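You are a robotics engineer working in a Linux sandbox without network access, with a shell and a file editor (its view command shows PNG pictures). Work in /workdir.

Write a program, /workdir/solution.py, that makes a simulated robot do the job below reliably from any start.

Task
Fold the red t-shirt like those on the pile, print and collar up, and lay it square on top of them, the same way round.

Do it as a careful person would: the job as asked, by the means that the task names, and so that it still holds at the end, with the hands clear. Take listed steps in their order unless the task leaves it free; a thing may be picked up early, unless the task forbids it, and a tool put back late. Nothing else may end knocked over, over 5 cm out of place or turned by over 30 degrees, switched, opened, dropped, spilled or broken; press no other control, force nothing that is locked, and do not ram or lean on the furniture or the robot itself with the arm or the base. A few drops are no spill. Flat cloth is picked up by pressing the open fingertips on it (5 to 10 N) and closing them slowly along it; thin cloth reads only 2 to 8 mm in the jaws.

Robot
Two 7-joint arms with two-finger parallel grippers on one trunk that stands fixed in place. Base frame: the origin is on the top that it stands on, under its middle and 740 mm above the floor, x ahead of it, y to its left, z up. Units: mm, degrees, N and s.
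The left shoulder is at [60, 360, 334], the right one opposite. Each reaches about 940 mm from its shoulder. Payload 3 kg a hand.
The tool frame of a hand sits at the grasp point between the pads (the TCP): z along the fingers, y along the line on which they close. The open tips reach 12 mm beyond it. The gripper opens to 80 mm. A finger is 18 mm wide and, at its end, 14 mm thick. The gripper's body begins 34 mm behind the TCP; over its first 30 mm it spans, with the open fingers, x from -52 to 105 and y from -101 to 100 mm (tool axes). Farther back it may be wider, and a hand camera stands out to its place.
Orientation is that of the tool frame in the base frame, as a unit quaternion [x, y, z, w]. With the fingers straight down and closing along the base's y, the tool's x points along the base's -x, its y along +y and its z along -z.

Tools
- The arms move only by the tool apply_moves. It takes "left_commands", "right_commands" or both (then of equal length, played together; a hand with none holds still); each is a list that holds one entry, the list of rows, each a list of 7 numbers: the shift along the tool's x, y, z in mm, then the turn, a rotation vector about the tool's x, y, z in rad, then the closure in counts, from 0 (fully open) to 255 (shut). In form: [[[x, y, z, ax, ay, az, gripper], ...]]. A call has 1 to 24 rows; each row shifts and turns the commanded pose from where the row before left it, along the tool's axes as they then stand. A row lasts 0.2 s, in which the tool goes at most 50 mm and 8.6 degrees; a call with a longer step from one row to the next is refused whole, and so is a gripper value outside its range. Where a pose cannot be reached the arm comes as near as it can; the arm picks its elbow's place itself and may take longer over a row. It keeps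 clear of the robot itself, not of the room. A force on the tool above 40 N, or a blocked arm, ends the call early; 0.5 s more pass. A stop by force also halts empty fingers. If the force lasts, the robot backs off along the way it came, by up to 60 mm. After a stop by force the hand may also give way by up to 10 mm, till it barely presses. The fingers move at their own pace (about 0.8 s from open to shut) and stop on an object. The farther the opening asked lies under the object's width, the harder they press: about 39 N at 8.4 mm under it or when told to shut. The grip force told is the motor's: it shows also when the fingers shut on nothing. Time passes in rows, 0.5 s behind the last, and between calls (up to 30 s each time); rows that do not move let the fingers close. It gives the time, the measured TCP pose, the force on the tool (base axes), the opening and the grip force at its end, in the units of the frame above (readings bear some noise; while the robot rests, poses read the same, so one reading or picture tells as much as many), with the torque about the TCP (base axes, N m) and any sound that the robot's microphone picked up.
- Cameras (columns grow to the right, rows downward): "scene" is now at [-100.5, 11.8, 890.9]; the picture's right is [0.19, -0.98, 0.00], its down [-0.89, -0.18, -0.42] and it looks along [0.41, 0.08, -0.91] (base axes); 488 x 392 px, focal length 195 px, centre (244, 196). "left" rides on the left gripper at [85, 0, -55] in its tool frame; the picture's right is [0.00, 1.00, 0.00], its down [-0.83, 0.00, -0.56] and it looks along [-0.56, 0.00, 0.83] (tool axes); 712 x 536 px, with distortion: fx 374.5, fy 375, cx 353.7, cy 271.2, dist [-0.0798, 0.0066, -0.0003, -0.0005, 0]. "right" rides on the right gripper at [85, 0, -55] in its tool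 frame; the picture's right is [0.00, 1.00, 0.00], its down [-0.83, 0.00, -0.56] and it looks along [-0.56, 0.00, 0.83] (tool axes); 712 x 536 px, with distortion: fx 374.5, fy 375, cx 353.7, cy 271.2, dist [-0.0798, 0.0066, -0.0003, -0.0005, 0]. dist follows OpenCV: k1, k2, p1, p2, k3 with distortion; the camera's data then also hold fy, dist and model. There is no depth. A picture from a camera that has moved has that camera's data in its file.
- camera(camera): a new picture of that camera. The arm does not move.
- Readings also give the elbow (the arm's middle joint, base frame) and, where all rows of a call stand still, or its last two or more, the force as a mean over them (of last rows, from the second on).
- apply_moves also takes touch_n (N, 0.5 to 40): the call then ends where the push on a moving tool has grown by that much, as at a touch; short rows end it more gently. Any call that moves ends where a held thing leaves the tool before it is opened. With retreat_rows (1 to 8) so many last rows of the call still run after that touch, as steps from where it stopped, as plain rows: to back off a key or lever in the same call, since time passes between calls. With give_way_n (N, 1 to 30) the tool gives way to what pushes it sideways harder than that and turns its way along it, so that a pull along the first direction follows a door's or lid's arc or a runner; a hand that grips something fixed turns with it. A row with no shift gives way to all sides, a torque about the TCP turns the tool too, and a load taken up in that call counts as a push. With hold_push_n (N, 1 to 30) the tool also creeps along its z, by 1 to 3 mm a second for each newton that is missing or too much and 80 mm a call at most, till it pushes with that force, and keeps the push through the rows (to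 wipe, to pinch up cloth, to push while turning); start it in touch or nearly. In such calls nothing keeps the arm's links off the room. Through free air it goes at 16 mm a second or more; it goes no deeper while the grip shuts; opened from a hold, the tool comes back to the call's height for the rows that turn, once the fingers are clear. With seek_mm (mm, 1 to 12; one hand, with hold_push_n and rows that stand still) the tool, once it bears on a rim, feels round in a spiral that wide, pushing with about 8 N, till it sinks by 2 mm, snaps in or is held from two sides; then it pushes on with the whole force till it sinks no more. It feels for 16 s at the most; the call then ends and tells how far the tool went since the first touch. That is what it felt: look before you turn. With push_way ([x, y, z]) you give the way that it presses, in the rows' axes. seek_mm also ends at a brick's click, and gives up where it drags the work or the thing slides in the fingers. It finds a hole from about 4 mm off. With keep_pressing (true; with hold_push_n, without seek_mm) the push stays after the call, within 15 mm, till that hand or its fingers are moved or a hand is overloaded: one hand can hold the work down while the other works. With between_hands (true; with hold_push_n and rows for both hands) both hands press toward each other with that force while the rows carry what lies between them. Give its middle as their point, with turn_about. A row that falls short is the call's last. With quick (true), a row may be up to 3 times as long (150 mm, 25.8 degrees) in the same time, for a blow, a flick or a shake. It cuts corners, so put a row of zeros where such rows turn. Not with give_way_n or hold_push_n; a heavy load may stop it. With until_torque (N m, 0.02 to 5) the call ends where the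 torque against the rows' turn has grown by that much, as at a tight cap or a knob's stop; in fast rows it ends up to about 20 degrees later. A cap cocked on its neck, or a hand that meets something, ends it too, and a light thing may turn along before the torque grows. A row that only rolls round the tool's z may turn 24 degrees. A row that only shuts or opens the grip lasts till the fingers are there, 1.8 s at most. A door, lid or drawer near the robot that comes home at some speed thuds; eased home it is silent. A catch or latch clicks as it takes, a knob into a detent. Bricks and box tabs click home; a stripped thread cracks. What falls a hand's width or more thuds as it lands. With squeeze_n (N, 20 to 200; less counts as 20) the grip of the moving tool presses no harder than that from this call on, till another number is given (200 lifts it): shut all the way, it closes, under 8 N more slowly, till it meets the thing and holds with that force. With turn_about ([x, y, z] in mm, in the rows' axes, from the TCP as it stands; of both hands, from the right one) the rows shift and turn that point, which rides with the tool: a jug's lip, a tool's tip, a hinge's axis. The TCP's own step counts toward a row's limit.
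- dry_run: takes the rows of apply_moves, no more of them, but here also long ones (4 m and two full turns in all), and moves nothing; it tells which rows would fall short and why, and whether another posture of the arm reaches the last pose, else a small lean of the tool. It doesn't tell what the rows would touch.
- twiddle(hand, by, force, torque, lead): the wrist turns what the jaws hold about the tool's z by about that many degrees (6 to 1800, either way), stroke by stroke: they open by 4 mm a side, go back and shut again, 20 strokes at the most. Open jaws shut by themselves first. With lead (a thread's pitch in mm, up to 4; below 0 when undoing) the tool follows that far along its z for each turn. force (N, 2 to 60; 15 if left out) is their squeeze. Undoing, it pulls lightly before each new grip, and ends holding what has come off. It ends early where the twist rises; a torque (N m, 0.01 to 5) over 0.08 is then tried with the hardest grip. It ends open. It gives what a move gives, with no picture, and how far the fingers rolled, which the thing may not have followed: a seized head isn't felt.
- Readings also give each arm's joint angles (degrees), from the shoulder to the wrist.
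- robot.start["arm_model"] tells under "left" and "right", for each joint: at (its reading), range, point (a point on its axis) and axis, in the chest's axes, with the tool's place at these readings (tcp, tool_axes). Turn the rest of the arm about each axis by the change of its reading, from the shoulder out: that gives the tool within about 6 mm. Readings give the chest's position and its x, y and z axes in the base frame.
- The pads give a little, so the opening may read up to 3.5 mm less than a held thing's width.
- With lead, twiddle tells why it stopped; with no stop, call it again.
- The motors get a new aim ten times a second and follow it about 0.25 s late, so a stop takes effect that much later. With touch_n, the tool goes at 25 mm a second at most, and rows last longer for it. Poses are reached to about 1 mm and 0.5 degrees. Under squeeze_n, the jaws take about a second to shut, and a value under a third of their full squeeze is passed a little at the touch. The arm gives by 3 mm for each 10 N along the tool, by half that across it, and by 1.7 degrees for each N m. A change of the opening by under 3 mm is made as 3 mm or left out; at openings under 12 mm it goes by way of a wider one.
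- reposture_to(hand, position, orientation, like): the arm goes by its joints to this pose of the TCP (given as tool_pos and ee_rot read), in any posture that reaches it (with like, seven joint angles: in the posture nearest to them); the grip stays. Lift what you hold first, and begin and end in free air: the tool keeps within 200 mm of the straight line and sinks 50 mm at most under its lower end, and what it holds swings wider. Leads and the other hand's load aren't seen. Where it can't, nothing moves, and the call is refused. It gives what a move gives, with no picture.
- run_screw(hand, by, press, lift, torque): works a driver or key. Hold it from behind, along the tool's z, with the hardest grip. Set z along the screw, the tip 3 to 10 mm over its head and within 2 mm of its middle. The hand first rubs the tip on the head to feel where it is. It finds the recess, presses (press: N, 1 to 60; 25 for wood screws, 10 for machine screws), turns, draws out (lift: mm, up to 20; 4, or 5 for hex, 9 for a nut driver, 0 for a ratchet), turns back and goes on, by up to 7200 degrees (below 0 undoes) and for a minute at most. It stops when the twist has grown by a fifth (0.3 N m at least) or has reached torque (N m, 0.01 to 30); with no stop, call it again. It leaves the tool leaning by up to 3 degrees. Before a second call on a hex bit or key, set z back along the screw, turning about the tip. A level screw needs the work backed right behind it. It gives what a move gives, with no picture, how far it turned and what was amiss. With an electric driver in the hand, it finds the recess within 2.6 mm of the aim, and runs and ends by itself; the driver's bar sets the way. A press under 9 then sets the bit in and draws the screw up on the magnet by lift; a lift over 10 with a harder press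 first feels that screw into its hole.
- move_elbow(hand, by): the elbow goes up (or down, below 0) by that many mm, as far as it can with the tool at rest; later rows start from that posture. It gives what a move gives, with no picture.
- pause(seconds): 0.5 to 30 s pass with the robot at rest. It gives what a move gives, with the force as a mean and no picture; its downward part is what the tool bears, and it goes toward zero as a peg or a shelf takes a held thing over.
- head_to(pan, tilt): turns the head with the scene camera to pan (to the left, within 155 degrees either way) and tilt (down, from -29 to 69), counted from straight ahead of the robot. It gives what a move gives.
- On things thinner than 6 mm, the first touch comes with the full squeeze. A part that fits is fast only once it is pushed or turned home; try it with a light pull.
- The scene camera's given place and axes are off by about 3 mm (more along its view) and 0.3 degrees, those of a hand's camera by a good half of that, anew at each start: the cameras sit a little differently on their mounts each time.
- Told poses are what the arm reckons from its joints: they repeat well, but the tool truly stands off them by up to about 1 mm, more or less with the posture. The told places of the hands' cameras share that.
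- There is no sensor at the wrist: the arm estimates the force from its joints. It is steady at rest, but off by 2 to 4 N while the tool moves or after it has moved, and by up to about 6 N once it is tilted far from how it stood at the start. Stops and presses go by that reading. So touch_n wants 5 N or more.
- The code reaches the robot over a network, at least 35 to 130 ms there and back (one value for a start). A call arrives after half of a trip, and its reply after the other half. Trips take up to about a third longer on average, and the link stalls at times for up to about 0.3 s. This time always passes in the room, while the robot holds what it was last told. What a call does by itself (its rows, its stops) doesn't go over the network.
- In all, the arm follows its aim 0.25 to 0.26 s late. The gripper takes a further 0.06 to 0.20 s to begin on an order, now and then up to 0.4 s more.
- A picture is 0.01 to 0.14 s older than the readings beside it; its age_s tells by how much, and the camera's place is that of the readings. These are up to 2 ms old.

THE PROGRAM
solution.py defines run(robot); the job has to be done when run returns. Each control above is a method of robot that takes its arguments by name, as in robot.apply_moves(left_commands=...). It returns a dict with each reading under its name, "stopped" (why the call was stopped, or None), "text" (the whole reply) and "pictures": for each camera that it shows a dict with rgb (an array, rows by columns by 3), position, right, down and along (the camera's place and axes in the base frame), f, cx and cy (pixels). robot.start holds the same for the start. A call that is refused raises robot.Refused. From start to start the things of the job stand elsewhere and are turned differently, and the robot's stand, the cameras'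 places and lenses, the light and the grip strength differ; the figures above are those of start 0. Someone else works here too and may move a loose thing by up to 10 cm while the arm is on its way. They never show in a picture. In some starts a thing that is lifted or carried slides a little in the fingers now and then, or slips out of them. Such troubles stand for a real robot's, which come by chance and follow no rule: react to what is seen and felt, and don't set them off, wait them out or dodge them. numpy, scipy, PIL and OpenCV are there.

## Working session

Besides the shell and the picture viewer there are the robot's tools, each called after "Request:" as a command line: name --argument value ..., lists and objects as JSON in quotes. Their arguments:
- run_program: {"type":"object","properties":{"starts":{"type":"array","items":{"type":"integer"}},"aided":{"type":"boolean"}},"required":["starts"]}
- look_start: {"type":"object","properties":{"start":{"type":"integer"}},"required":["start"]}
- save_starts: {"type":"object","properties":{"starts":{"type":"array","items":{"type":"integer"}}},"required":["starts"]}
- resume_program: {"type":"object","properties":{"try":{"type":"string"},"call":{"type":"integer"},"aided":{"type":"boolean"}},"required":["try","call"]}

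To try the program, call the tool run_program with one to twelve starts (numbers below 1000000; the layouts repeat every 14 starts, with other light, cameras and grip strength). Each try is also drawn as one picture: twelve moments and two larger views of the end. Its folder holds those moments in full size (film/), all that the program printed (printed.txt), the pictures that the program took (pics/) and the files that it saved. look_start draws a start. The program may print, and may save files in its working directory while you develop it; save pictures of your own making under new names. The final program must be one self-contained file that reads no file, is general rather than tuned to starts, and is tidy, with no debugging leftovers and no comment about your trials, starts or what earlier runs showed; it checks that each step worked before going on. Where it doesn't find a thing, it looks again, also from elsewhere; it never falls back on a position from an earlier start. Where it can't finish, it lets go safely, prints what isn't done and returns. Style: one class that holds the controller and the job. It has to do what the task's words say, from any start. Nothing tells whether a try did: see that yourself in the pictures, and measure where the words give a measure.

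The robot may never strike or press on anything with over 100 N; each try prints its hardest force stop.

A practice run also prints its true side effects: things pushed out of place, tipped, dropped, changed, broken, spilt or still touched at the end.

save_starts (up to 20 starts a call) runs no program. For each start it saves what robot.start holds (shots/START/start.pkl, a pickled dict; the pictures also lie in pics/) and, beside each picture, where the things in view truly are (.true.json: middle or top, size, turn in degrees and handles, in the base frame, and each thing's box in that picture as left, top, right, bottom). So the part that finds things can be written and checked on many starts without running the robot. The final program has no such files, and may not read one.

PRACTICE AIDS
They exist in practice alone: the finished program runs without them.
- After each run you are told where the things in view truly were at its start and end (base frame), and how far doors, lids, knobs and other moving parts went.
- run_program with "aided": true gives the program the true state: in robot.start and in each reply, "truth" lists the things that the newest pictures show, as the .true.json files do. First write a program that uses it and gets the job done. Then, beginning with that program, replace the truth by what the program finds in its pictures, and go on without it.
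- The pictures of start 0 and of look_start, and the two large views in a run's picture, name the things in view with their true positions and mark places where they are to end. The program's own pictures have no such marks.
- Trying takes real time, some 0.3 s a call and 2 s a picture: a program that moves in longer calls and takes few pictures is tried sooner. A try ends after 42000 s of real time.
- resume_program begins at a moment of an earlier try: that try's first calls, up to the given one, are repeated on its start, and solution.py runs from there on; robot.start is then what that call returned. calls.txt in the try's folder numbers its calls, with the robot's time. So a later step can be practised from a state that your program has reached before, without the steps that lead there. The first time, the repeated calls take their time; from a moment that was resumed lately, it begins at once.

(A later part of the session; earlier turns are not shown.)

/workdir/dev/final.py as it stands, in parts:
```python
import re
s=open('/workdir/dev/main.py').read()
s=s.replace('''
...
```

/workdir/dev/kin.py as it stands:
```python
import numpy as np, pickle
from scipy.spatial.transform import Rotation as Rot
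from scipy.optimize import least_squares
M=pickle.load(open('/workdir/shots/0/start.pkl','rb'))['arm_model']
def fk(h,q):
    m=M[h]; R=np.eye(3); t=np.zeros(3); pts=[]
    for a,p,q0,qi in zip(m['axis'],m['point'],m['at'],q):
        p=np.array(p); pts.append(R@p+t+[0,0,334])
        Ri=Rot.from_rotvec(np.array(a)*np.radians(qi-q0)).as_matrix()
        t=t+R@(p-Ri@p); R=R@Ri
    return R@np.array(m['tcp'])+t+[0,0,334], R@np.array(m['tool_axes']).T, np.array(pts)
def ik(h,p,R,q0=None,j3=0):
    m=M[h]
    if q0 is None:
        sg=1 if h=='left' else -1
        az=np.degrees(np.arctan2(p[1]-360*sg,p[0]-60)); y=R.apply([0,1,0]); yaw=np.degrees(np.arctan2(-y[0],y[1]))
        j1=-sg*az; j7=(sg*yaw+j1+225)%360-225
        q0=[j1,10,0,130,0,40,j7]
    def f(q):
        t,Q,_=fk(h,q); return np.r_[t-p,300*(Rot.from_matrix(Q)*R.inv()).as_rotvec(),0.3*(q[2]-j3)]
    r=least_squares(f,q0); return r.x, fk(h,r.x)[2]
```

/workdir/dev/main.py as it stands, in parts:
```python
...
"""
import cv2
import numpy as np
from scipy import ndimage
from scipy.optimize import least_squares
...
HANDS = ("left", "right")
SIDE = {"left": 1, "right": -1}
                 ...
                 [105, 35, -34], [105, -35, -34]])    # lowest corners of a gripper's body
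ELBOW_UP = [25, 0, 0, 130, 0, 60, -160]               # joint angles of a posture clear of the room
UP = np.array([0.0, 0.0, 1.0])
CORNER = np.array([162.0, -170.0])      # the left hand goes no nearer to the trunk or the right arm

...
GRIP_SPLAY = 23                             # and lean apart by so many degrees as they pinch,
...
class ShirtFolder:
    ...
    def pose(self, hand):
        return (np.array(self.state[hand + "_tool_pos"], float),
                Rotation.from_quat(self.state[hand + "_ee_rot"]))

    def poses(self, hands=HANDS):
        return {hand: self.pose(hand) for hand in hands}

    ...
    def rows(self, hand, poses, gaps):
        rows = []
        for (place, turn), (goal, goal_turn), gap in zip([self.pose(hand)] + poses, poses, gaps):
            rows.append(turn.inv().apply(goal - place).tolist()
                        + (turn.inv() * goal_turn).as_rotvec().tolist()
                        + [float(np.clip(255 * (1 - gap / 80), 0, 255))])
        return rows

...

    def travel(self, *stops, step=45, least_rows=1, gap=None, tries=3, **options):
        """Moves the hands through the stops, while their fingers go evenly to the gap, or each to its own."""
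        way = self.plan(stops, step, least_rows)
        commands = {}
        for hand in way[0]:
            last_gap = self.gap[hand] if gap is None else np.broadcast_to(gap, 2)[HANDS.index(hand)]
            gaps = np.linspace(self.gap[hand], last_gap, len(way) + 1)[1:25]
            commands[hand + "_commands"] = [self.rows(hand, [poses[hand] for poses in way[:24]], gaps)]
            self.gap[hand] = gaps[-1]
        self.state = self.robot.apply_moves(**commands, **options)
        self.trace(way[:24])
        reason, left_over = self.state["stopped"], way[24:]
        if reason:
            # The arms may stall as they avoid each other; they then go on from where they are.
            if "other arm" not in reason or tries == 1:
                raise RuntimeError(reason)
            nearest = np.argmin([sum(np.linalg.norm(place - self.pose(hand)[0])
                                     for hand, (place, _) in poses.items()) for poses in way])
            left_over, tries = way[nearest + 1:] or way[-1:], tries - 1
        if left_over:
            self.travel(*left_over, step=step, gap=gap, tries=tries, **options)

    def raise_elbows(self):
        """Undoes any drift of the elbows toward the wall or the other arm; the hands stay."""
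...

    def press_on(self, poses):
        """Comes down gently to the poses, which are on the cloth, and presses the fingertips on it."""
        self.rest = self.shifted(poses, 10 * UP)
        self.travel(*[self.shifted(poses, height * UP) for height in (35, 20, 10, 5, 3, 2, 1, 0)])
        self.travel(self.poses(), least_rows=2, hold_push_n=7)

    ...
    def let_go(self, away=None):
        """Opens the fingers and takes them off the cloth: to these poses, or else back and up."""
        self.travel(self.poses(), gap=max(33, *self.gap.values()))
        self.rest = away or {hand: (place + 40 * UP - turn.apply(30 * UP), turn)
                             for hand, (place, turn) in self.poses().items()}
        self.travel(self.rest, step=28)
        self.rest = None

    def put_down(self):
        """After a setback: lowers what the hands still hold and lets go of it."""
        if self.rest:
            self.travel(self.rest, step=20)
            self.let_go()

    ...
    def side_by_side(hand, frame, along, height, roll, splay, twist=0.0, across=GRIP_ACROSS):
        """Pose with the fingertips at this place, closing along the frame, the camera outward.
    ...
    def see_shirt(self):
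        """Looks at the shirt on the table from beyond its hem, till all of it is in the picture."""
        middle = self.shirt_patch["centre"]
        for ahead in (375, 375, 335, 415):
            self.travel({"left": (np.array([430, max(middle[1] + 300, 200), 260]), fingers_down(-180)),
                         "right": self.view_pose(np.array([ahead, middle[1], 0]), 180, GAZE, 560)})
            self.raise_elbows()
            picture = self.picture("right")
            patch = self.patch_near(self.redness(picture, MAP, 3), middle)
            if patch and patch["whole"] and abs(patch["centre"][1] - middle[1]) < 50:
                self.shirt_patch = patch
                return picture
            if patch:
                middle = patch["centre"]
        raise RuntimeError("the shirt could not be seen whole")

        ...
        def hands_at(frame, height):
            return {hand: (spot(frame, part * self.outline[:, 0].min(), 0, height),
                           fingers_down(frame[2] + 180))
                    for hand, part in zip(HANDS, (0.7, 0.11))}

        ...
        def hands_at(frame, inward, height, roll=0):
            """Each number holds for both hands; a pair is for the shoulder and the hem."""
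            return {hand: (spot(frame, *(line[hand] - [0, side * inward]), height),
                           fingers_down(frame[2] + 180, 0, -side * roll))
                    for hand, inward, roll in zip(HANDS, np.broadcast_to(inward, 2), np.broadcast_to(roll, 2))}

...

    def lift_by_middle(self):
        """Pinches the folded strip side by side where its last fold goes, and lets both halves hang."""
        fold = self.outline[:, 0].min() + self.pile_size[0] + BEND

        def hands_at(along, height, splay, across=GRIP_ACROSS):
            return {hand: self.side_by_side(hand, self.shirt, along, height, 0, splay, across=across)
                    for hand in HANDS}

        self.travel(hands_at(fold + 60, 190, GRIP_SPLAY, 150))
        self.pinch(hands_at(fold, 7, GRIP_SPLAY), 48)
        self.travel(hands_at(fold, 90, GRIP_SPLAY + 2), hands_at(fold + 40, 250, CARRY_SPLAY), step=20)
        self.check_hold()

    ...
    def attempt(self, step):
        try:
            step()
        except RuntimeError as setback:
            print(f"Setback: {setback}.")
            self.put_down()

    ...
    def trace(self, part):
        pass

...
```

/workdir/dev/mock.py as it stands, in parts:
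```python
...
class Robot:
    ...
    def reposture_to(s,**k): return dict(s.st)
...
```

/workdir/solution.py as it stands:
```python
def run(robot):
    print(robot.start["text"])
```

```bash
cd /workdir && cat dev/clear.py | head -50; python3 - <<'E'
import sys; sys.path.insert(0,'dev')
from kin import *
np.set_printoptions(precision=0,suppress=True)
print(M['left']['range'],M['right']['range'])
for l,r in (([16.8, 35.3, 39.7, 139.4, 48.0, -8.4, -92.8],[38.9, 17.8, 3.2, 150.2, 104.1, 16.0, -149.1]),([14,39,42,140,46,-12,-90],[37,20,4,148,106,17,-154]),([16,38,40,140,43,-11,-87],[30,21,12,148,105,14,-155])):
    a=fk('left',l); b=fk('right',r)
    print(a[0],a[2][3:].tolist() and a[2][3:]); print(b[0],b[2][3:]); print()
E
grep -l "other arm" runs/*/printed.txt | head -30
```

```text
import sys; sys.path.insert(0,'dev')
import main as M
from main import *
PILES=[(288,529,-14),(304,461,-13),(403,420,24),(315,447,8),(292,472,32),(324,521,-8),(371,461,-3),(376,391,-26),(337,457,-8),(364,357,9),(327,459,-29),(438,259,-3),(367,382,33),(383,417,-3)]
def face(x,ym): return np.array([[x,y,z] for y in np.linspace(-ym,ym,21) for z in np.linspace(-100,-47,7)])
for ac,ca in ((33,29),(33,26),(30,26),(30,28)):
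  M.GRIP_ACROSS,M.CARRY_SPLAY=ac,ca; out=[]
  for n in (0,2,4,5,6,12):
    s=object.__new__(ShirtFolder); s.pile=np.array(PILES[n],float); s.pile_top=55; end=frame_at(s.pile,[100,2]); best=[1e9,1e9]
    for a,h,r in list(np.linspace([-195,205,60],[-25,38,45],7))+[(0,28,45)]:
        P={hd:s.within_reach(hd,end,a,55+h,r) for hd in HANDS}
        for k,ym in enumerate((100,35)):
          for A,B in(HANDS,HANDS[::-1]):
            q=P[B][1].inv().apply(P[A][0]+P[A][1].apply(np.vstack([face(-52,ym),face(-30,100)]))-P[B][0])
            for x,y in((-52,ym),(-30,100)):
              d=np.stack([x-q[:,0],np.abs(q[:,1])-y,np.abs(q[:,2]+73.5)-26.5],1); d=np.linalg.norm(np.maximum(d,0),axis=1)+np.minimum(d.max(1),0)
              best[k]=min(best[k],d.min())
    out.append(f"L{n}:{best[0]:.0f}/{best[1]:.0f}")
  print(ac,ca,*out)
[[-164.0, 164.0], [-99.0, 99.0], [-164.0, 164.0], [6.0, 174.0], [-164.0, 164.0], [-33.0, 179.0], [-209.0, 119.0]] [[-164.0, 164.0], [-99.0, 99.0], [-164.0, 164.0], [6.0, 174.0], [-164.0, 164.0], [-33.0, 179.0], [-209.0, 119.0]]
[355. -46.  31.] [[269. 242. 555.]
 [268.  34. 222.]
 [268.  34. 222.]
 [355.  -7. 123.]]
[ 354. -125.   31.] [[ 193. -247.  610.]
 [ 309. -135.  251.]
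 [ 309. -135.  251.]
 [ 353. -164.  123.]]

[349. -41.  17.] [[286. 247. 541.]
 [262.  39. 209.]
 [262.  39. 209.]
 [350.  -1. 109.]]
[ 363. -119.   24.] [[ 205. -244.  603.]
 [ 321. -132.  245.]
 [ 321. -132.  245.]
 [ 361. -160.  115.]]

[350. -44.  18.] [[280. 242. 544.]
 [262.  39. 208.]
 [262.  39. 208.]
 [350.  -6. 110.]]
[ 353. -118.   20.] [[ 215. -251.  600.]
 [ 315. -127.  241.]
 [ 315. -127.  241.]
 [ 354. -157.  111.]]

runs/015_start1/printed.txt
runs/020_start148/printed.txt
runs/022_start154/printed.txt
runs/067_start8406/printed.txt
runs/069_start8406/printed.txt
```

```bash
cd /workdir && cat dev/main.py dev/hooks.py > solution.py; cat >> solution.py <<'E'
def run(robot):
    s=ShirtFolder(robot); s.gap={h:48 for h in HANDS}
    def dry(name,shifts):
        P=s.poses(shifts)
        c={h+'_commands':[s.rows(h,[(P[h][0]+shifts[h],P[h][1])],[48])] for h in shifts}
        try: print('DRY',name,robot.dry_run(**c)['text'])
        except robot.Refused as e: print('DRY',name,'refused',e)
    def go(name,shifts):
        P=s.poses(shifts)
        try: print(name); s.travel({h:(P[h][0]+shifts[h],P[h][1]) for h in shifts},tries=1)
        except RuntimeError as e: pass
    dry('stay',{'left':[0,0,0],'right':[0,0,0]})
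    dry('down',{'left':[0,0,-10],'right':[0,0,-10]})
    dry('up',{'left':[0,0,20],'right':[0,0,20]})
    dry('apart',{'left':[0,5,0],'right':[0,-5,0]})
    dry('in',{'left':[0,-5,0],'right':[0,5,0]})
    dry('in10',{'left':[0,-10,0],'right':[0,10,0]})
    go('stay',{'left':[0,0,0],'right':[0,0,0]})
    go('down',{'left':[0,0,-3],'right':[0,0,-3]})
    go('up',{'left':[0,0,20],'right':[0,0,20]})
    go('apart',{'left':[0,5,0],'right':[0,-5,0]})
    go('apart',{'left':[0,15,10],'right':[0,-15,10]})
    go('up',{'left':[0,0,20],'right':[0,0,20]})
E
```

```text
(no output)
```

Request:
resume_program --try "067_start8406" --call 63

```text
start 8406: the program ran to its end; ended at 116 s after 12 calls; force stops 0; side effects: none; picture: runs/072_start8406/film.png
truly, at the start (base frame, mm): red t-shirt middle [314.0, 23.0, 2.0], its own corners (two of the hem, then the upper outer ends) [[549.0, -139.0, 2.0], [542.0, 194.0, 2.0], [194.0, 273.0, 3.0], [205.0, -232.0, 3.0]], the middle of its top edge [111.0, 19.0, 2.0], 100% lying open; folded red t-shirt middle [371.0, 461.0, 52.0], turned 87.0 degrees; folded red t-shirt middle [367.0, 469.0, 31.0], turned 88.0 degrees; folded red t-shirt middle [362.0, 465.0, 10.0], turned 86.0 degrees
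truly, at the end (base frame, mm): red t-shirt middle [340.0, -87.0, 7.0], its own corners (two of the hem, then the upper outer ends) [[570.0, -114.0, 2.0], [569.0, -64.0, 2.0], [226.0, -133.0, 4.0], [226.0, -12.0, 1.0]], the middle of its top edge [141.0, -82.0, 2.0], 49% lying open
DRY stay every row is in reach
DRY down every row is in reach
DRY up every row is in reach
DRY apart every row is in reach
DRY in every row is in reach
DRY in10 every row is in reach
stay
[111.7 26s] go:764 n1 l: [355,-46,30] F[-1,0,-1] g48.4 j[17,35,40,139,48,-8,-93] ex269 | r: [354,-125,31] F[0,0,-1] g48.1 j[39,18,3,150,104,16,-149] ex193 | 
down
[112.5 37s] go:764 n1 l: [355,-46,28] F[0,1,0] g48.4 j[17,36,40,139,48,-9,-93] ex272 | r: [354,-125,28] F[-1,-1,0] g48.1 j[39,18,3,150,105,16,-150] ex196 | 
up
[113.3 49s] go:764 n1 l: [355,-46,48] F[-2,0,0] g48.4 j[18,31,39,141,48,-6,-91] ex253 | r: [354,-125,48] F[-1,0,-1] g48.1 j[39,14,4,152,99,16,-143] ex179 | 
apart
[114.1 50s] go:764 n1 l: [355,-40,48] F[-1,0,1] g48.4 j[16,31,40,141,48,-6,-92] ex255 | r: [354,-130,48] F[-1,1,0] g48.1 j[38,14,4,153,99,16,-144] ex179 | 
apart
[114.9 50s] go:764 n1 l: [355,-26,57] F[0,1,0] g48.4 j[12,29,43,144,48,-6,-92] ex250 | r: [354,-145,58] F[-1,2,-1] g48.1 j[37,11,3,155,95,17,-142] ex169 | 
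up
[115.7 51s] go:764 n1 l: [355,-25,78] F[0,1,0] g48.4 j[12,24,43,145,49,-2,-90] ex227 | r: [354,-145,78] F[-2,0,-2] g48.1 j[37,6,3,158,88,17,-134] ex150 |
```

```bash
cd /workdir && cat > solution.py <<'E'
def run(robot):
    print(robot.start["text"])
E
```

```text
(no output)
```

Request:
resume_program --try "067_start8406" --call 64

```text
start 8406: the program ran to its end; ended at 111 s after 0 calls; force stops 0; side effects: kids tee is still touched; picture: runs/073_start8406/film.png
truly, at the start (base frame, mm): red t-shirt middle [314.0, 23.0, 2.0], its own corners (two of the hem, then the upper outer ends) [[549.0, -139.0, 2.0], [542.0, 194.0, 2.0], [194.0, 273.0, 3.0], [205.0, -232.0, 3.0]], the middle of its top edge [111.0, 19.0, 2.0], 100% lying open; folded red t-shirt middle [371.0, 461.0, 52.0], turned 87.0 degrees; folded red t-shirt middle [367.0, 469.0, 31.0], turned 88.0 degrees; folded red t-shirt middle [362.0, 465.0, 10.0], turned 86.0 degrees
truly, at the end (base frame, mm): red t-shirt middle [340.0, -87.0, 7.0], its own corners (two of the hem, then the upper outer ends) [[570.0, -114.0, 2.0], [569.0, -64.0, 2.0], [226.0, -133.0, 4.0], [226.0, -12.0, 1.0]], the middle of its top edge [141.0, -82.0, 2.0], 49% lying open
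time: 111.1
left_tool_pos: [354.9, -45.7, 30.5]
left_ee_rot: [0.703, 0.683, -0.14, 0.142]
left_ft_force: [-0.9, 0.6, -0.9]
left_ft_torque: [-0.17, -0.16, 0.02]
left_finger_gap: 48.4
left_grip_force: 0.1
left_joint angles: [16.8, 35.3, 39.7, 139.4, 48.0, -8.4, -92.8]
left_elbow: [269.1, 242.0, 554.9]
right_tool_pos: [354.0, -125.1, 31.1]
right_ee_rot: [-0.683, 0.703, 0.139, 0.142]
right_ft_force: [-0.5, -0.2, -1.0]
right_ft_torque: [0.06, -0.23, 0.12]
right_finger_gap: 48.1
right_grip_force: 0.2
right_joint angles: [38.9, 17.8, 3.2, 150.2, 104.1, 16.0, -149.1]
right_elbow: [192.8, -247.0, 610.1]
left joints allow a turn about the tool's z of: [230.0, 0.0]
right joints allow a turn about the tool's z of: [350.0, -60.0]
chest position: [-0.1, -0.1, 334.2]
chest axes: [[1.0, 0.0, 0.0], [0.0, 1.0, 0.0], [0.0, 0.0, 1.0]]
head pan, tilt: [12.4, 63.9]
stops so far: 2
stopped in row 1 (left hand): the arm was blocked (arm near the other arm); the commanded pose is now the measured one
```

Request:
resume_program --try "067_start8406" --call 66

```text
start 8406: the program ran to its end; ended at 113 s after 0 calls; force stops 0; side effects: kids tee is still touched; picture: runs/074_start8406/film.png
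truly, at the start (base frame, mm): red t-shirt middle [314.0, 23.0, 2.0], its own corners (two of the hem, then the upper outer ends) [[549.0, -139.0, 2.0], [542.0, 194.0, 2.0], [194.0, 273.0, 3.0], [205.0, -232.0, 3.0]], the middle of its top edge [111.0, 19.0, 2.0], 100% lying open; folded red t-shirt middle [371.0, 461.0, 52.0], turned 87.0 degrees; folded red t-shirt middle [367.0, 469.0, 31.0], turned 88.0 degrees; folded red t-shirt middle [362.0, 465.0, 10.0], turned 86.0 degrees
truly, at the end (base frame, mm): red t-shirt middle [340.0, -87.0, 7.0], its own corners (two of the hem, then the upper outer ends) [[570.0, -114.0, 2.0], [569.0, -64.0, 2.0], [226.0, -133.0, 4.0], [226.0, -12.0, 1.0]], the middle of its top edge [141.0, -82.0, 2.0], 49% lying open
time: 112.5
left_tool_pos: [354.9, -45.7, 30.5]
left_ee_rot: [0.703, 0.683, -0.14, 0.142]
left_ft_force: [-1.1, 0.5, -0.8]
left_ft_torque: [-0.15, -0.18, 0.03]
left_finger_gap: 48.4
left_grip_force: 0.1
left_joint angles: [16.8, 35.3, 39.7, 139.4, 48.0, -8.4, -92.8]
left_elbow: [269.1, 242.0, 554.9]
right_tool_pos: [354.0, -125.1, 31.1]
right_ee_rot: [-0.683, 0.703, 0.139, 0.142]
right_ft_force: [-0.5, -0.2, -0.9]
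right_ft_torque: [0.06, -0.22, 0.12]
right_finger_gap: 48.1
right_grip_force: 0.2
right_joint angles: [38.9, 17.8, 3.2, 150.2, 104.1, 16.0, -149.1]
right_elbow: [192.8, -247.0, 610.1]
left joints allow a turn about the tool's z of: [230.0, 0.0]
right joints allow a turn about the tool's z of: [350.0, -60.0]
chest position: [-0.1, -0.1, 334.2]
chest axes: [[1.0, 0.0, 0.0], [0.0, 1.0, 0.0], [0.0, 0.0, 1.0]]
head pan, tilt: [12.4, 63.9]
stops so far: 4
stopped in row 1 (left hand): the arm was blocked (arm near the other arm); the commanded pose is now the measured one
```

Request:
resume_program --try "067_start8406" --call 71

```text
start 8406: the program ran to its end; ended at 116 s after 0 calls; force stops 0; side effects: kids tee is still touched; picture: runs/075_start8406/film.png
truly, at the start (base frame, mm): red t-shirt middle [314.0, 23.0, 2.0], its own corners (two of the hem, then the upper outer ends) [[549.0, -139.0, 2.0], [542.0, 194.0, 2.0], [194.0, 273.0, 3.0], [205.0, -232.0, 3.0]], the middle of its top edge [111.0, 19.0, 2.0], 100% lying open; folded red t-shirt middle [371.0, 461.0, 52.0], turned 87.0 degrees; folded red t-shirt middle [367.0, 469.0, 31.0], turned 88.0 degrees; folded red t-shirt middle [362.0, 465.0, 10.0], turned 86.0 degrees
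truly, at the end (base frame, mm): red t-shirt middle [340.0, -87.0, 7.0], its own corners (two of the hem, then the upper outer ends) [[570.0, -114.0, 2.0], [569.0, -64.0, 2.0], [226.0, -133.0, 4.0], [226.0, -12.0, 1.0]], the middle of its top edge [141.0, -82.0, 2.0], 49% lying open
time: 116.2
left_tool_pos: [354.9, -45.7, 30.5]
left_ee_rot: [0.703, 0.683, -0.14, 0.142]
left_ft_force: [0.7, -0.5, -0.8]
left_ft_torque: [-0.04, -0.02, -0.02]
left_finger_gap: 48.4
left_grip_force: 0.1
left_joint angles: [16.8, 35.3, 39.7, 139.4, 48.0, -8.4, -92.7]
left_elbow: [269.1, 242.0, 554.9]
right_tool_pos: [354.0, -125.1, 31.1]
right_ee_rot: [-0.683, 0.703, 0.139, 0.142]
right_ft_force: [-0.7, 0.0, -0.8]
right_ft_torque: [0.02, -0.22, 0.1]
right_finger_gap: 48.1
right_grip_force: 0.2
right_joint angles: [38.9, 17.8, 3.2, 150.2, 104.1, 16.0, -149.1]
right_elbow: [192.8, -247.0, 610.1]
left joints allow a turn about the tool's z of: [230.0, 0.0]
right joints allow a turn about the tool's z of: [350.0, -60.0]
chest position: [-0.1, -0.1, 334.2]
chest axes: [[1.0, 0.0, 0.0], [0.0, 1.0, 0.0], [0.0, 0.0, 1.0]]
head pan, tilt: [12.4, 63.9]
stops so far: 9
stopped in row 1 (left hand): the arm was blocked (arm near the other arm); the commanded pose is now the measured one
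```

```bash
cd /workdir && cat dev/main.py dev/hooks.py > solution.py; cat >> solution.py <<'E'
def run(robot):
    s=ShirtFolder(robot); s.gap={h:48 for h in HANDS}
    ShirtFolder.trace=lambda *a:None
    frame=np.array([354.4,-85.5,-1.6])
    def at(h,splay,ac): return {hand:s.side_by_side(hand,frame,0,h,0,splay,across=ac) for hand in HANDS}
    def show(name):
        l=s.state; d=np.linalg.norm(s.pose('left')[0]-s.pose('right')[0])
        print(name,f'dist {d:.1f}',*[f"{np.round(l[h+'_joint angles']).astype(int).tolist()} e{np.round(l[h+'_elbow']).astype(int).tolist()}" for h in HANDS],l['stopped'] or '',[x for x in l['text'].splitlines() if 'short' in x or 'reach' in x])
    def probe(name,h,splay,prep=None):
        try: s.travel(at(h,splay,48),tries=1)
        except RuntimeError: show('no start')
        if prep: prep()
        show(name+' start')
        for ac in (38,36,35,34,33,32,30,28,26,24):
            try: s.travel(at(h,splay,ac),tries=1); show(f'  ac {ac}')
            except RuntimeError: show(f'  ac {ac}'); break
    s.travel({'left':(s.pose('left')[0]+[0,10,25],s.pose('left')[1]),'right':(s.pose('right')[0]+[0,-10,25],s.pose('right')[1])})
    probe('nominal',35,23)
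    def swing():
        s.state=robot.reposture_to(hand='right',position=s.state['right_tool_pos'],orientation=s.state['right_ee_rot'],like=[-10,25,50,152,60,5,-110])
    probe('swung',35,23,swing)
E
```

```text
(no output)
```

Request:
resume_program --try "067_start8406" --call 63

```text
start 8406: the program crashed; ended at 118 s after 10 calls; force stops 0; side effects: none; picture: runs/076_start8406/film.png
truly, at the start (base frame, mm): red t-shirt middle [314.0, 23.0, 2.0], its own corners (two of the hem, then the upper outer ends) [[549.0, -139.0, 2.0], [542.0, 194.0, 2.0], [194.0, 273.0, 3.0], [205.0, -232.0, 3.0]], the middle of its top edge [111.0, 19.0, 2.0], 100% lying open; folded red t-shirt middle [371.0, 461.0, 52.0], turned 87.0 degrees; folded red t-shirt middle [367.0, 469.0, 31.0], turned 88.0 degrees; folded red t-shirt middle [362.0, 465.0, 10.0], turned 86.0 degrees
truly, at the end (base frame, mm): red t-shirt middle [340.0, -87.0, 7.0], its own corners (two of the hem, then the upper outer ends) [[570.0, -114.0, 2.0], [569.0, -64.0, 2.0], [226.0, -133.0, 4.0], [226.0, -12.0, 1.0]], the middle of its top edge [141.0, -82.0, 2.0], 49% lying open
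nominal start dist 104.6 [14, 32, 42, 142, 48, -6, -92] e[259, 255, 571] [38, 14, 3, 153, 100, 16, -146] e[180, -262, 621]  []
  ac 38 dist 85.8 [18, 31, 38, 141, 48, -5, -91] e[253, 244, 571] [38, 14, 4, 152, 101, 16, -146] e[181, -258, 620]  []
  ac 36 dist 81.4 [17, 32, 39, 141, 48, -5, -91] e[255, 246, 570] [38, 14, 4, 152, 100, 16, -144] e[181, -257, 619]  []
  ac 35 dist 79.3 [17, 32, 39, 140, 48, -5, -91] e[255, 245, 570] [38, 14, 4, 152, 100, 16, -144] e[181, -257, 619]  []
  ac 34 dist 76.8 [18, 32, 39, 140, 48, -5, -91] e[254, 244, 569] [38, 15, 4, 152, 100, 16, -144] e[181, -256, 619]  []
  ac 33 dist 76.2 [20, 31, 37, 140, 48, -5, -90] e[250, 240, 571] [38, 15, 4, 152, 102, 16, -146] e[181, -257, 619]  []
  ac 32 dist 76.4 [20, 31, 37, 140, 48, -5, -90] e[250, 239, 571] [38, 15, 4, 152, 102, 16, -146] e[181, -257, 619] stopped in row 1 (left hand): the arm was blocked (arm near the other arm); the commanded pose is now the measured one []
Traceback (most recent call last):
  File "solution.py", line 775, in run
    probe('swung',35,23,swing)
    ~~~~~^^^^^^^^^^^^^^^^^^^^^
  File "solution.py", line 766, in probe
    if prep: prep()
             ~~~~^^
  File "solution.py", line 774, in swing
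    s.state=robot.reposture_to(hand='right',position=s.state['right_tool_pos'],orientation=s.state['right_ee_rot'],like=[-10,25,50,152,60,5,-110])
            ~~~~~~~~~~~~~~~~~~^^^^^^^^^^^^^^^^^^^^^^^^^^^^^^^^^^^^^^^^^^^^^^^^^^^^^^^^^^^^^^^^^^^^^^^^^^^^^^^^^^^^^^^^^^^^^^^^^^^^^^^^^^^^^^^^^^^^
Refused: it found no way there; nothing moved
```

```bash
cd /workdir && cat dev/main.py dev/hooks.py > solution.py; cat >> solution.py <<'E'
def run(robot):
    s=ShirtFolder(robot); s.gap={h:48 for h in HANDS}
    ShirtFolder.trace=lambda *a:None
    frame=np.array([354.4,-85.5,-1.6])
    def at(h,splay,ac,al=0): return {hand:s.side_by_side(hand,frame,al,h,0,splay,across=ac) for hand in HANDS}
    def show(name):
        l=s.state; d=np.linalg.norm(s.pose('left')[0]-s.pose('right')[0])
        print(name,f'dist {d:.1f}',*[f"{np.round(l[h+'_joint angles']).astype(int).tolist()} e{np.round(l[h+'_elbow']).astype(int).tolist()}" for h in HANDS],(l['stopped'] or '')[:40],[x for x in l['text'].splitlines() if 'short' in x or 'reach' in x])
        return d
    def probe(name,h,splay):
        try: s.travel(at(h,splay,42),tries=1)
        except RuntimeError: show('no start')
        show(name+' start')
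        for ac in (36,34,32,30,28,26,24):
            try:
                s.travel(at(h,splay,ac),tries=1)
                if show(f'  ac {ac}')>2*ac+24*np.sin(np.radians(splay))+1.5: break
            except RuntimeError: show(f'  ac {ac}'); break
    s.travel({'left':(s.pose('left')[0]+[0,10,25],s.pose('left')[1]),'right':(s.pose('right')[0]+[0,-10,25],s.pose('right')[1])})
    probe('high',120,23)
    s.travel(at(120,23,150))
    show('apart')
    for like in ([-10,25,50,152,60,5,-110],):
        try: s.state=robot.reposture_to(hand='right',position=s.state['right_tool_pos'],orientation=s.state['right_ee_rot'],like=like)
        except robot.Refused as e: print(e)
        show('reposture')
    probe('swung',35,23)
    s.travel(at(120,23,150))
    for like in ([70,25,-50,152,60,5,-110],):
        try: s.state=robot.reposture_to(hand='right',position=s.state['right_tool_pos'],orientation=s.state['right_ee_rot'],like=like)
        except robot.Refused as e: print(e)
        show('reposture')
    probe('swung2',35,23)
E
```

```text
(no output)
```

Request:
resume_program --try "067_start8406" --call 63

```text
start 8406: the program ran to its end; ended at 140 s after 29 calls; force stops 0; side effects: none; picture: runs/077_start8406/film.png
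truly, at the start (base frame, mm): red t-shirt middle [314.0, 23.0, 2.0], its own corners (two of the hem, then the upper outer ends) [[549.0, -139.0, 2.0], [542.0, 194.0, 2.0], [194.0, 273.0, 3.0], [205.0, -232.0, 3.0]], the middle of its top edge [111.0, 19.0, 2.0], 100% lying open; folded red t-shirt middle [371.0, 461.0, 52.0], turned 87.0 degrees; folded red t-shirt middle [367.0, 469.0, 31.0], turned 88.0 degrees; folded red t-shirt middle [362.0, 465.0, 10.0], turned 86.0 degrees
truly, at the end (base frame, mm): red t-shirt middle [340.0, -87.0, 7.0], its own corners (two of the hem, then the upper outer ends) [[570.0, -114.0, 2.0], [569.0, -64.0, 2.0], [226.0, -133.0, 4.0], [226.0, -12.0, 1.0]], the middle of its top edge [141.0, -82.0, 2.0], 49% lying open
e[199, 287, 620] [38, -4, 4, 161, 68, 18, -111] e[103, -318, 655]  []
  ac 24 dist 59.4 [4, 18, 50, 146, 22, 5, -62] e[202, 288, 619] [39, -4, 4, 161, 70, 18, -111] e[103, -318, 655]  []
apart dist 306.6 [-48, 14, 90, 160, 33, 6, -84] e[172, 360, 641] [26, -14, -5, 171, 56, 24, -120] e[64, -367, 661]  []
reposture dist 306.2 [-48, 14, 90, 160, 33, 7, -83] e[172, 360, 641] [5, -15, 17, 170, 63, 28, -124] e[54, -336, 660]  []
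swung start dist 94.2 [13, 32, 38, 144, 22, -6, -70] e[263, 261, 570] [14, 16, 27, 152, 100, 10, -148] e[205, -286, 617]  []
  ac 36 dist 81.6 [14, 32, 38, 144, 22, -7, -69] e[263, 258, 568] [14, 16, 27, 152, 100, 10, -148] e[206, -284, 616]  []
  ac 34 dist 77.5 [14, 32, 38, 144, 22, -7, -69] e[263, 256, 568] [15, 17, 28, 151, 100, 9, -147] e[206, -283, 616]  []
  ac 32 dist 72.6 [15, 32, 38, 143, 22, -7, -69] e[264, 254, 567] [15, 17, 28, 151, 101, 10, -148] e[207, -282, 615]  []
  ac 30 dist 69.9 [15, 32, 38, 143, 22, -6, -69] e[263, 254, 567] [15, 17, 28, 151, 100, 10, -147] e[207, -282, 615]  []
  ac 28 dist 66.2 [16, 32, 37, 143, 22, -7, -68] e[263, 252, 566] [15, 17, 28, 151, 100, 9, -147] e[207, -281, 614]  []
  ac 26 dist 60.8 [16, 32, 37, 142, 22, -6, -69] e[262, 251, 566] [15, 17, 28, 150, 101, 9, -147] e[208, -280, 614]  []
  ac 24 dist 60.1 [16, 32, 37, 142, 22, -6, -68] e[262, 250, 566] [15, 17, 28, 151, 99, 9, -145] e[207, -281, 615]  []
reposture dist 305.4 [-47, 12, 90, 159, 38, 8, -86] e[167, 353, 643] [44, -16, -24, 172, 50, 20, -115] e[73, -393, 659]  []
swung2 start dist 92.6 [13, 32, 39, 144, 28, -7, -75] e[262, 258, 569] [61, 15, -19, 153, 102, 21, -144] e[159, -236, 619]  []
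  ac 36 dist 82.0 [14, 32, 39, 143, 28, -6, -75] e[263, 257, 568] [61, 15, -18, 153, 101, 21, -143] e[159, -235, 619]  []
  ac 34 dist 78.2 [15, 32, 38, 143, 29, -6, -74] e[261, 252, 568] [61, 15, -18, 153, 100, 21, -142] e[159, -233, 618]  []
  ac 32 dist 72.3 [16, 32, 38, 143, 29, -6, -74] e[260, 251, 568] [62, 15, -18, 152, 100, 21, -141] e[159, -232, 618]  []
  ac 30 dist 70.3 [16, 32, 38, 142, 29, -6, -74] e[261, 251, 567] [61, 16, -18, 152, 102, 21, -143] e[159, -231, 617]  []
  ac 28 dist 65.2 [17, 32, 38, 142, 29, -6, -74] e[259, 248, 567] [62, 15, -18, 152, 102, 20, -142] e[157, -231, 618]  []
  ac 26 dist 61.3 [17, 32, 37, 142, 29, -6, -74] e[259, 247, 567] [62, 16, -18, 152, 101, 20, -142] e[158, -230, 617]  []
  ac 24 dist 59.3 [16, 32, 38, 142, 29, -6, -74] e[261, 248, 566] [62, 16, -18, 152, 101, 21, -141] e[159, -230, 617]  []
```

```bash
cd /workdir && python3 - <<'E'
import sys; sys.path.insert(0,'dev')
from kin import *
import main as Mn
np.set_printoptions(precision=0,suppress=True,linewidth=200)
frame=np.array([354.4,-85.5,-1.6])
def P(h,al,ht,ac,sp=23): return Mn.ShirtFolder.side_by_side(h,frame,al,ht,0,sp,across=ac)
def err(h,q,p,R):
    t,Q,_=fk(h,q); return np.r_[(p-t)/1000,(R*Rot.from_matrix(Q).inv()).as_rotvec()]
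def follow(h,q,a,b,n=40):
    q=np.array(q,float)
    for s in np.linspace(0,1,n+1):
        p,R=P(h,*(np.array(a)*(1-s)+np.array(b)*s))
        for _ in range(3):
            e=err(h,q,p,R); J=np.array([(err(h,q+1e-3*np.eye(7)[i],p,R)-e)/1e-3 for i in range(7)]).T
            q=q-np.linalg.pinv(J)@e
    return q
S=(60,190,150);A=(0,62,35);G=(0,7,35)
q=follow('left',[48.1,-5.4,-11.0,149.8,40.9,27.7,-89.9],S,A); print(q); print(follow('left',q,A,G))
for q0 in ([14,32,38,144,22,-7,-69],[14,32,39,143,28,-6,-75]):
    q=follow('left',q0,(0,35,35),A); q=follow('left',q,A,S); print('staging',q,fk('left',q)[2][3])
q=follow('right',[19.2,-18.9,-5.9,162.2,35.9,36.1,-104.2],S,A); print(q); print(follow('right',q,A,G))
E
grep -h "lift_by_middle:599" runs/06[56]_*/printed.txt | sed 's/.*l: //' | sed 's/F\[[^]]*\]//g' | cut -c1-150;  grep -h "pinch:216" runs/065_*/printed.txt | grep "l: \[3[45]" | sed 's/.*l: //' | sed 's/F\[[^]]*\]//g' | cut -c1-150
```

```text
[  56.   21.    3.  137.   78.   12. -109.]
[  53.   30.    5.  131.   93.   10. -125.]
staging [ -33.  -14.   71.  147.   59.   38. -101.] [ 61. 267. 647.]
staging [-21.  -9.  59. 148.  53.  34. -98.] [ 77. 291. 653.]
[  39.    9.    4.  155.   92.   16. -135.]
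[  39.   21.    3.  149.  108.   17. -154.]
[410,77,199] OF,1  g79.6 j[51,-7,-13,153,40,25,-87] ex99 | r: [420,-234,202]  g33.2 j[18,-17,-4,160,37,37,-107] ex50 | 
[410,75,200]  g79.7 j[50,-7,-13,152,40,26,-86] ex100 | r: [419,-234,201]  g32.6 j[13,-17,1,160,39,38,-108] ex48 | 
[416,72,203]  g80.1 j[53,-7,-16,151,40,26,-88] ex103 | r: [417,-238,201]  g32.7 j[17,-17,-4,161,37,37,-107] ex47 | 
[409,70,202]  g79.9 j[52,-7,-13,152,40,25,-87] ex100 | r: [414,-238,201]  g33.2 j[12,-18,2,161,40,38,-109] ex42 | 
[419,70,202]  g78.4 j[52,-6,-14,150,40,27,-88] ex106 | r: [416,-242,201]  g33.3 j[19,-18,-6,161,36,36,-105] ex44 | 
[411,74,203]  g79.9 j[51,-8,-13,152,40,26,-86] ex99 | r: [417,-234,201]  g33.3 j[19,-17,-6,161,36,37,-106] ex48 | 
TEXT lift_by_middle:599 stops so far: 1, the hardest at 46 N
[421,71,201]  g78.4 j[44,-5,-7,150,41,28,-90] ex105 | r: [418,-238,202]  g32.5 j[13,-17,1,160,40,37,-108] ex45 | 
[418,71,200]  g80.0 j[50,-6,-13,151,40,26,-88] ex105 | r: [418,-238,201]  g33.4 j[12,-17,2,160,39,38,-108] ex47 | 
[417,71,202]  g80.1 j[42,-6,-4,151,42,27,-88] ex100 | r: [416,-240,201]  g33.3 j[19,-18,-6,161,36,37,-106] ex46 | 
[412,70,201]  g80.0 j[47,-7,-9,152,41,26,-87] ex100 | r: [416,-239,200]  g32.6 j[11,-17,2,160,39,38,-109] ex45 | 
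[411,77,201]  g77.5 j[50,-8,-13,152,40,26,-87] ex99 | r: [416,-232,201]  g33.0 j[21,-17,-6,161,36,36,-106] ex49 | 
[412,71,200]  g78.2 j[42,-6,-4,151,42,27,-89] ex99 | r: [410,-239,202]  g33.1 j[14,-19,0,162,39,37,-107] ex37 | 
[418,69,202]  g80.1 j[47,-6,-9,150,41,27,-89] ex104 | r: [416,-242,201]  g33.2 j[19,-18,-6,161,36,36,-106] ex44 | 
[414,69,201]  g78.6 j[51,-6,-13,151,40,27,-88] ex104 | r: [410,-241,201]  g33.3 j[13,-19,1,162,38,37,-106] ex37 | 
[421,66,200]  g80.0 j[46,-5,-8,149,41,28,-90] ex107 | r: [413,-244,202]  g33.2 j[12,-18,1,162,39,38,-107] ex39 | 
[415,71,202]  g77.5 j[50,-6,-13,151,41,26,-87] ex102 | r: [421,-238,200]  g33.0 j[12,-16,2,160,39,38,-109] ex49 | 
[415,72,200]  g79.2 j[50,-6,-12,151,41,26,-88] ex103 | r: [416,-240,201]  g57.5 j[19,-18,-6,161,35,37,-106] ex46 | 
[416,73,202]  g79.5 j[46,-6,-9,151,41,27,-88] ex101 | r: [420,-237,201]  g32.8 j[18,-17,-5,160,36,37,-107] ex51 | 
[414,69,200]  g80.0 j[50,-6,-12,151,40,26,-87] ex103 | r: [416,-241,201]  g33.0 j[20,-18,-7,161,36,37,-107] ex46 | 
[356,-39,20]  g6.4 j[14,38,41,140,43,-12,-87] ex283 | r: [358,-117,19]  g6.4 j[37,21,5,148,103,16,-152] ex207 | 
[356,-42,20]  g6.7 j[16,38,40,140,44,-12,-88] ex281 | r: [358,-121,20]  g6.7 j[30,21,11,148,104,14,-154] ex215 | 
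[358,-45,19]  g7.5 j[16,38,39,139,42,-11,-88] ex281 | r: [357,-121,18]  g6.0 j[38,21,4,148,106,16,-153] ex206 | 
[352,-46,19]  g7.3 j[16,38,40,140,43,-12,-87] ex281 | r: [353,-123,19]  g7.3 j[30,21,12,148,105,14,-155] ex215 | 
[355,-44,19]  g5.9 j[14,39,42,139,45,-12,-90] ex285 | r: [355,-121,19]  g5.5 j[38,21,4,148,105,16,-152] ex206 | 
[358,-44,19]  g6.4 j[15,39,40,140,42,-11,-87] ex285 | r: [358,-123,19]  g6.5 j[30,21,12,148,105,13,-154] ex217 | 
[356,-46,19]  g7.0 j[16,38,39,139,45,-10,-89] ex280 | r: [356,-124,19]  g7.0 j[38,20,4,148,105,16,-153] ex205 | 
[354,-46,19]  g7.2 j[17,38,40,139,46,-11,-89] ex279 | r: [355,-124,19]  g7.2 j[29,21,12,148,105,14,-155] ex217 | 
[353,-40,19]  g6.0 j[14,39,42,140,44,-12,-88] ex286 | r: [354,-117,18]  g8.1 j[39,21,4,148,104,16,-152] ex204 | 
[352,-45,19]  g7.0 j[16,38,40,140,42,-10,-88] ex280 | r: [352,-122,18]  g6.7 j[33,21,9,148,107,15,-155] ex211 | 
```

```bash
cd /workdir && cp dev/main.py dev/main_067.py && python3 - <<'E'
p='/workdir/dev/main.py'; s=open(p).read()
def rep(a,b):
    global s
    assert s.count(a)==1,(s.count(a),a)
    s=s.replace(a,b)
i=s.index('    def travel('); j=s.index('    def press_on(')
print(s[i:j]); i=s.index('    def put_down('); print(s[i:i+400]); i=s.index('    def lift_by_middle('); print(s[i:i+900])
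E
```

```text
    def travel(self, *stops, step=45, least_rows=1, gap=None, tries=3, **options):
        """Moves the hands through the stops, while their fingers go evenly to the gap, or each to its own."""
        way = self.plan(stops, step, least_rows)
        commands = {}
        for hand in way[0]:
            last_gap = self.gap[hand] if gap is None else np.broadcast_to(gap, 2)[HANDS.index(hand)]
            gaps = np.linspace(self.gap[hand], last_gap, len(way) + 1)[1:25]
            commands[hand + "_commands"] = [self.rows(hand, [poses[hand] for poses in way[:24]], gaps)]
            self.gap[hand] = gaps[-1]
        self.state = self.robot.apply_moves(**commands, **options)
        self.trace(way[:24])
        reason, left_over = self.state["stopped"], way[24:]
        if reason:
            # The arms may stall as they avoid each other; they then go on from where they are.
            if "other arm" not in reason or tries == 1:
                raise RuntimeError(reason)
            nearest = np.argmin([sum(np.linalg.norm(place - self.pose(hand)[0])
                                     for hand, (place, _) in poses.items()) for poses in way])
            left_over, tries = way[nearest + 1:] or way[-1:], tries - 1
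        if left_over:
            self.travel(*left_over, step=step, gap=gap, tries=tries, **options)

    def raise_elbows(self):
        """Undoes any drift of the elbows toward the wall or the other arm; the hands stay."""
        for hand in HANDS:
            try:
                self.state = self.robot.reposture_to(hand=hand, position=self.state[hand + "_tool_pos"],
                                                     orientation=self.state[hand + "_ee_rot"], like=ELBOW_UP)
            except self.robot.Refused as refusal:
                print(f"The {hand} arm keeps its posture: {refusal}")
        self.trace([self.poses()])


    def put_down(self):
        """After a setback: lowers what the hands still hold and lets go of it."""
        if self.rest:
            self.travel(self.rest, step=20)
            self.let_go()

    @staticmethod
    def side_by_side(hand, frame, along, height, roll, splay, twist=0.0, across=GRIP_ACROSS):
        """Pose with the fingertips at this place, closing along the frame, the camera o
    def lift_by_middle(self):
        """Pinches the folded strip side by side where its last fold goes, and lets both halves hang."""
        fold = self.outline[:, 0].min() + self.pile_size[0] + BEND

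        def hands_at(along, height, splay, across=GRIP_ACROSS):
            return {hand: self.side_by_side(hand, self.shirt, along, height, 0, splay, across=across)
                    for hand in HANDS}

        self.travel(hands_at(fold + 60, 190, GRIP_SPLAY, 150))
        self.pinch(hands_at(fold, 7, GRIP_SPLAY), 48)
        self.travel(hands_at(fold, 90, GRIP_SPLAY + 2), hands_at(fold + 40, 250, CARRY_SPLAY), step=20)
        self.check_hold()

    def lay_on_pile(self):
        """Sets the hanging collar end down on the pile's and draws the rest out over the pile."""
        def hands_at(frame, along, height, roll):
            return {hand: self.within_reach(hand, frame, along, sel
```

```bash
cd /workdir && python3 - <<'E'
p='/workdir/dev/main.py'; s=open(p).read()
def rep(a,b):
    global s
    assert s.count(a)==1,(s.count(a),a)
    s=s.replace(a,b)
rep('''            # The arms may stall as they avoid each other; they then go on from where they are.
''','''            # The arms may stall as they avoid each other; they then go on a little farther apart.
''')
rep('''            left_over, tries = way[nearest + 1:] or way[-1:], tries - 1
''','''            apart = self.pose("left")[0] - self.pose("right")[0]
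            left_over = [{hand: (place + 2 * SIDE[hand] * apart / np.linalg.norm(apart), turn)
                          for hand, (place, turn) in poses.items()} for poses in way[nearest + 1:] or way[-1:]]
            tries -= 1
''')
rep('''    def raise_elbows(self):
        """Undoes any drift of the elbows toward the wall or the other arm; the hands stay."""
        for hand in HANDS:
            try:
                self.state = self.robot.reposture_to(hand=hand, position=self.state[hand + "_tool_pos"],
                                                     orientation=self.state[hand + "_ee_rot"], like=ELBOW_UP)
            except self.robot.Refused as refusal:
                print(f"The {hand} arm keeps its posture: {refusal}")
        self.trace([self.poses()])
''','''    def reposture(self, hand, joints):
        """Brings an arm near these joint angles, while its hand stays."""
        try:
            self.state = self.robot.reposture_to(hand=hand, position=self.state[hand + "_tool_pos"],
                                                 orientation=self.state[hand + "_ee_rot"], like=joints)
        except self.robot.Refused as refusal:
            print(f"The {hand} arm keeps its posture: {refusal}")
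        self.trace([self.poses()])
''')
rep('''            self.raise_elbows()
''','''            for hand in HANDS:
                self.reposture(hand, ELBOW_UP)
''')
rep('''ELBOW_UP = [25, 0, 0, 130, 0, 60, -160]               # joint angles of a posture clear of the room
''','''ELBOW_UP = [25, 0, 0, 130, 0, 60, -160]               # joint angles of a posture clear of the room
WRIST_ASIDE = [-21, -9, 59, 148, 53, 34, -98]         # and of a left arm that leaves room for the right
''')
rep('''        self.travel(hands_at(fold + 60, 190, GRIP_SPLAY, 150))
''','''        self.travel(hands_at(fold + 60, 190, GRIP_SPLAY, 150))
        self.reposture("left", WRIST_ASIDE)
''')
rep('''        """After a setback: lowers what the hands still hold and lets go of it."""
        if self.rest:
            self.travel(self.rest, step=20)
            self.let_go()
''','''        """After a setback: lowers what the hands still hold, as far as they get, and lets go of it."""
        if self.rest:
            with suppress(RuntimeError):
                self.travel(self.rest, step=20)
            self.let_go()
''')
rep('''"""
import cv2
''','''"""
from contextlib import suppress

import cv2
''')
open(p,'w').write(s)
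E
cat dev/main.py dev/hooks.py > solution.py; cat >> solution.py <<'E'
def run(robot):
    s=ShirtFolder(robot); s.gap={h:48 for h in HANDS}
    frame=np.array([354.4,-85.5,-1.6])
    def at(h,splay,ac,al=0): return {hand:s.side_by_side(hand,frame,al,h,0,splay,across=ac) for hand in HANDS}
    print('old posture, across 33')
    s.travel(at(62,23,35))
    s.attempt(lambda:s.press_on(at(7,23,33)))
    s.put_down()
    print('old posture, across 24')
    s.travel(at(62,23,37))
    s.attempt(lambda:s.press_on(at(7,23,20)))
    s.put_down()
    s.travel(at(190,23,150,60))
    s.reposture('left',WRIST_ASIDE)
    s.travel(at(62,23,35))
    s.attempt(lambda:s.press_on(at(7,23,35)))
    print(s.state['text'][-400:])
E
```

```text
(no output)
```

Request:
resume_program --try "067_start8406" --call 61

```text
start 8406: the program ran to its end; ended at 133 s after 17 calls; force stops 0; side effects: kids tee is still touched; picture: runs/078_start8406/film.png
truly, at the start (base frame, mm): red t-shirt middle [314.0, 23.0, 2.0], its own corners (two of the hem, then the upper outer ends) [[549.0, -139.0, 2.0], [542.0, 194.0, 2.0], [194.0, 273.0, 3.0], [205.0, -232.0, 3.0]], the middle of its top edge [111.0, 19.0, 2.0], 100% lying open; folded red t-shirt middle [371.0, 461.0, 52.0], turned 87.0 degrees; folded red t-shirt middle [367.0, 469.0, 31.0], turned 88.0 degrees; folded red t-shirt middle [362.0, 465.0, 10.0], turned 86.0 degrees
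truly, at the end (base frame, mm): red t-shirt middle [340.0, -86.0, 7.0], its own corners (two of the hem, then the upper outer ends) [[569.0, -114.0, 2.0], [568.0, -64.0, 2.0], [227.0, -133.0, 4.0], [227.0, -12.0, 1.0]], the middle of its top edge [142.0, -81.0, 2.0], 49% lying open
98 | 
[115.5 50s] let_go:242 n3 l: [356,-35,94] F[1,0,1] g48.4 j[14,21,42,145,44,2,-84] ex213 | r: [352,-135,93] F[-1,-1,-2] g48.1 j[38,3,4,159,86,17,-130] ex136 | 
old posture, across 24
[116.3 50s] run:772 n1 l: [356,-44,73] F[0,1,0] g48.4 j[16,26,40,143,43,-2,-84] ex233 | r: [354,-127,73] F[-1,0,0] g48.1 j[38,8,4,156,91,16,-135] ex156 | 
[118.9 68s] press_on:206 n8 l: [355,-58,19] F[-2,12,6] g48.4 j[16,39,39,139,32,-10,-80] ex285 | r: [355,-115,21] OFF[1,-5,3],1 F[-1,-14,8] g48.1 j[39,20,4,148,108,17,-153] ex203 | 
[119.8 82s] press_on:207 n2 l: [356,-58,20] F[-2,10,4] g48.4 j[16,39,39,139,32,-10,-80] ex284 | r: [355,-115,21] F[-1,-11,4] g48.1 j[39,20,4,148,108,17,-153] ex203 | 
[121.6 111s] put_down:249 n1 l: [354,-57,26] OFF[-1,4,-2],1 F[-3,22,1] g48.4 j[17,36,28,142,-14,-9,-39] ex282 | r: [354,-115,27] OFF[0,-4,-1],1 F[0,-24,-1] g48.1 j[39,19,4,149,108,16,-152] ex198 | 
[122.4 121s] let_go:239 n1 l: [354,-57,26] F[-2,21,1] g48.4 j[17,36,29,142,-14,-10,-39] ex283 | r: [354,-114,27] F[0,-24,-1] g48.1 j[39,19,4,149,108,16,-152] ex198 | 
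[123.2 132s] let_go:242 n3 l: [354,-62,26] OFF[0,-17,-67],1 F[-2,9,1] g48.4 j[19,36,28,141,-14,-8,-38] ex279 | r: [353,-112,49] OFF[-1,14,-46],1 F[-1,-11,-1] g48.1 j[39,15,6,151,101,14,-144] ex180 | 
[125.1 147s] run:775 n6 l: [418,61,205] OFF[0,-7,4],1 F[-1,-1,0] g48.4 j[-68,24,100,151,-13,23,-50] ex179 | r: [410,-236,205] OFF[0,6,4],1 F[-1,1,-1] g48.1 j[20,-20,-5,162,34,36,-101] ex36 | 
[127.5 149s] run:776 n1 l: [418,61,205] F[0,0,1] g48.4 j[-24,-11,63,147,52,34,-95] ex71 | r: [410,-236,204] F[-1,0,0] g48.1 j[20,-19,-6,162,34,36,-102] ex37 | 
[129.3 150s] run:777 n5 l: [355,-46,73] F[-2,1,2] g48.4 j[11,27,41,145,19,-3,-65] ex245 | r: [354,-124,73] F[-1,-1,-1] g48.1 j[40,9,3,155,91,16,-134] ex156 | 
[131.5 169s] press_on:206 n8 l: [356,-46,19] F[-1,0,3] g48.4 j[16,37,35,142,17,-10,-66] ex282 | r: [354,-125,19] F[-1,-1,6] g48.2 j[40,20,2,149,108,17,-154] ex202 | 
[132.5 182s] press_on:207 n2 l: [356,-46,19] F[-2,1,6] g48.4 j[16,37,35,142,17,-10,-66] ex282 | r: [354,-125,19] F[-1,-1,6] g48.2 j[40,20,2,149,108,17,-154] ex202 | 
ger_gap: 48.2
right_grip_force: 0.3
right_joint angles: [39.6, 20.3, 2.2, 148.8, 108.3, 16.7, -153.8]
right_elbow: [202.0, -238.9, 602.0]
left joints allow a turn about the tool's z of: [230.0, -50.0]
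right joints allow a turn about the tool's z of: [350.0, -60.0]
chest position: [-0.1, -0.1, 334.2]
chest axes: [[1.0, 0.0, 0.0001], [0.0, 1.0, 0.0], [-0.0001, 0.0, 1.0]]
head pan, tilt: [12.4, 63.9]
```

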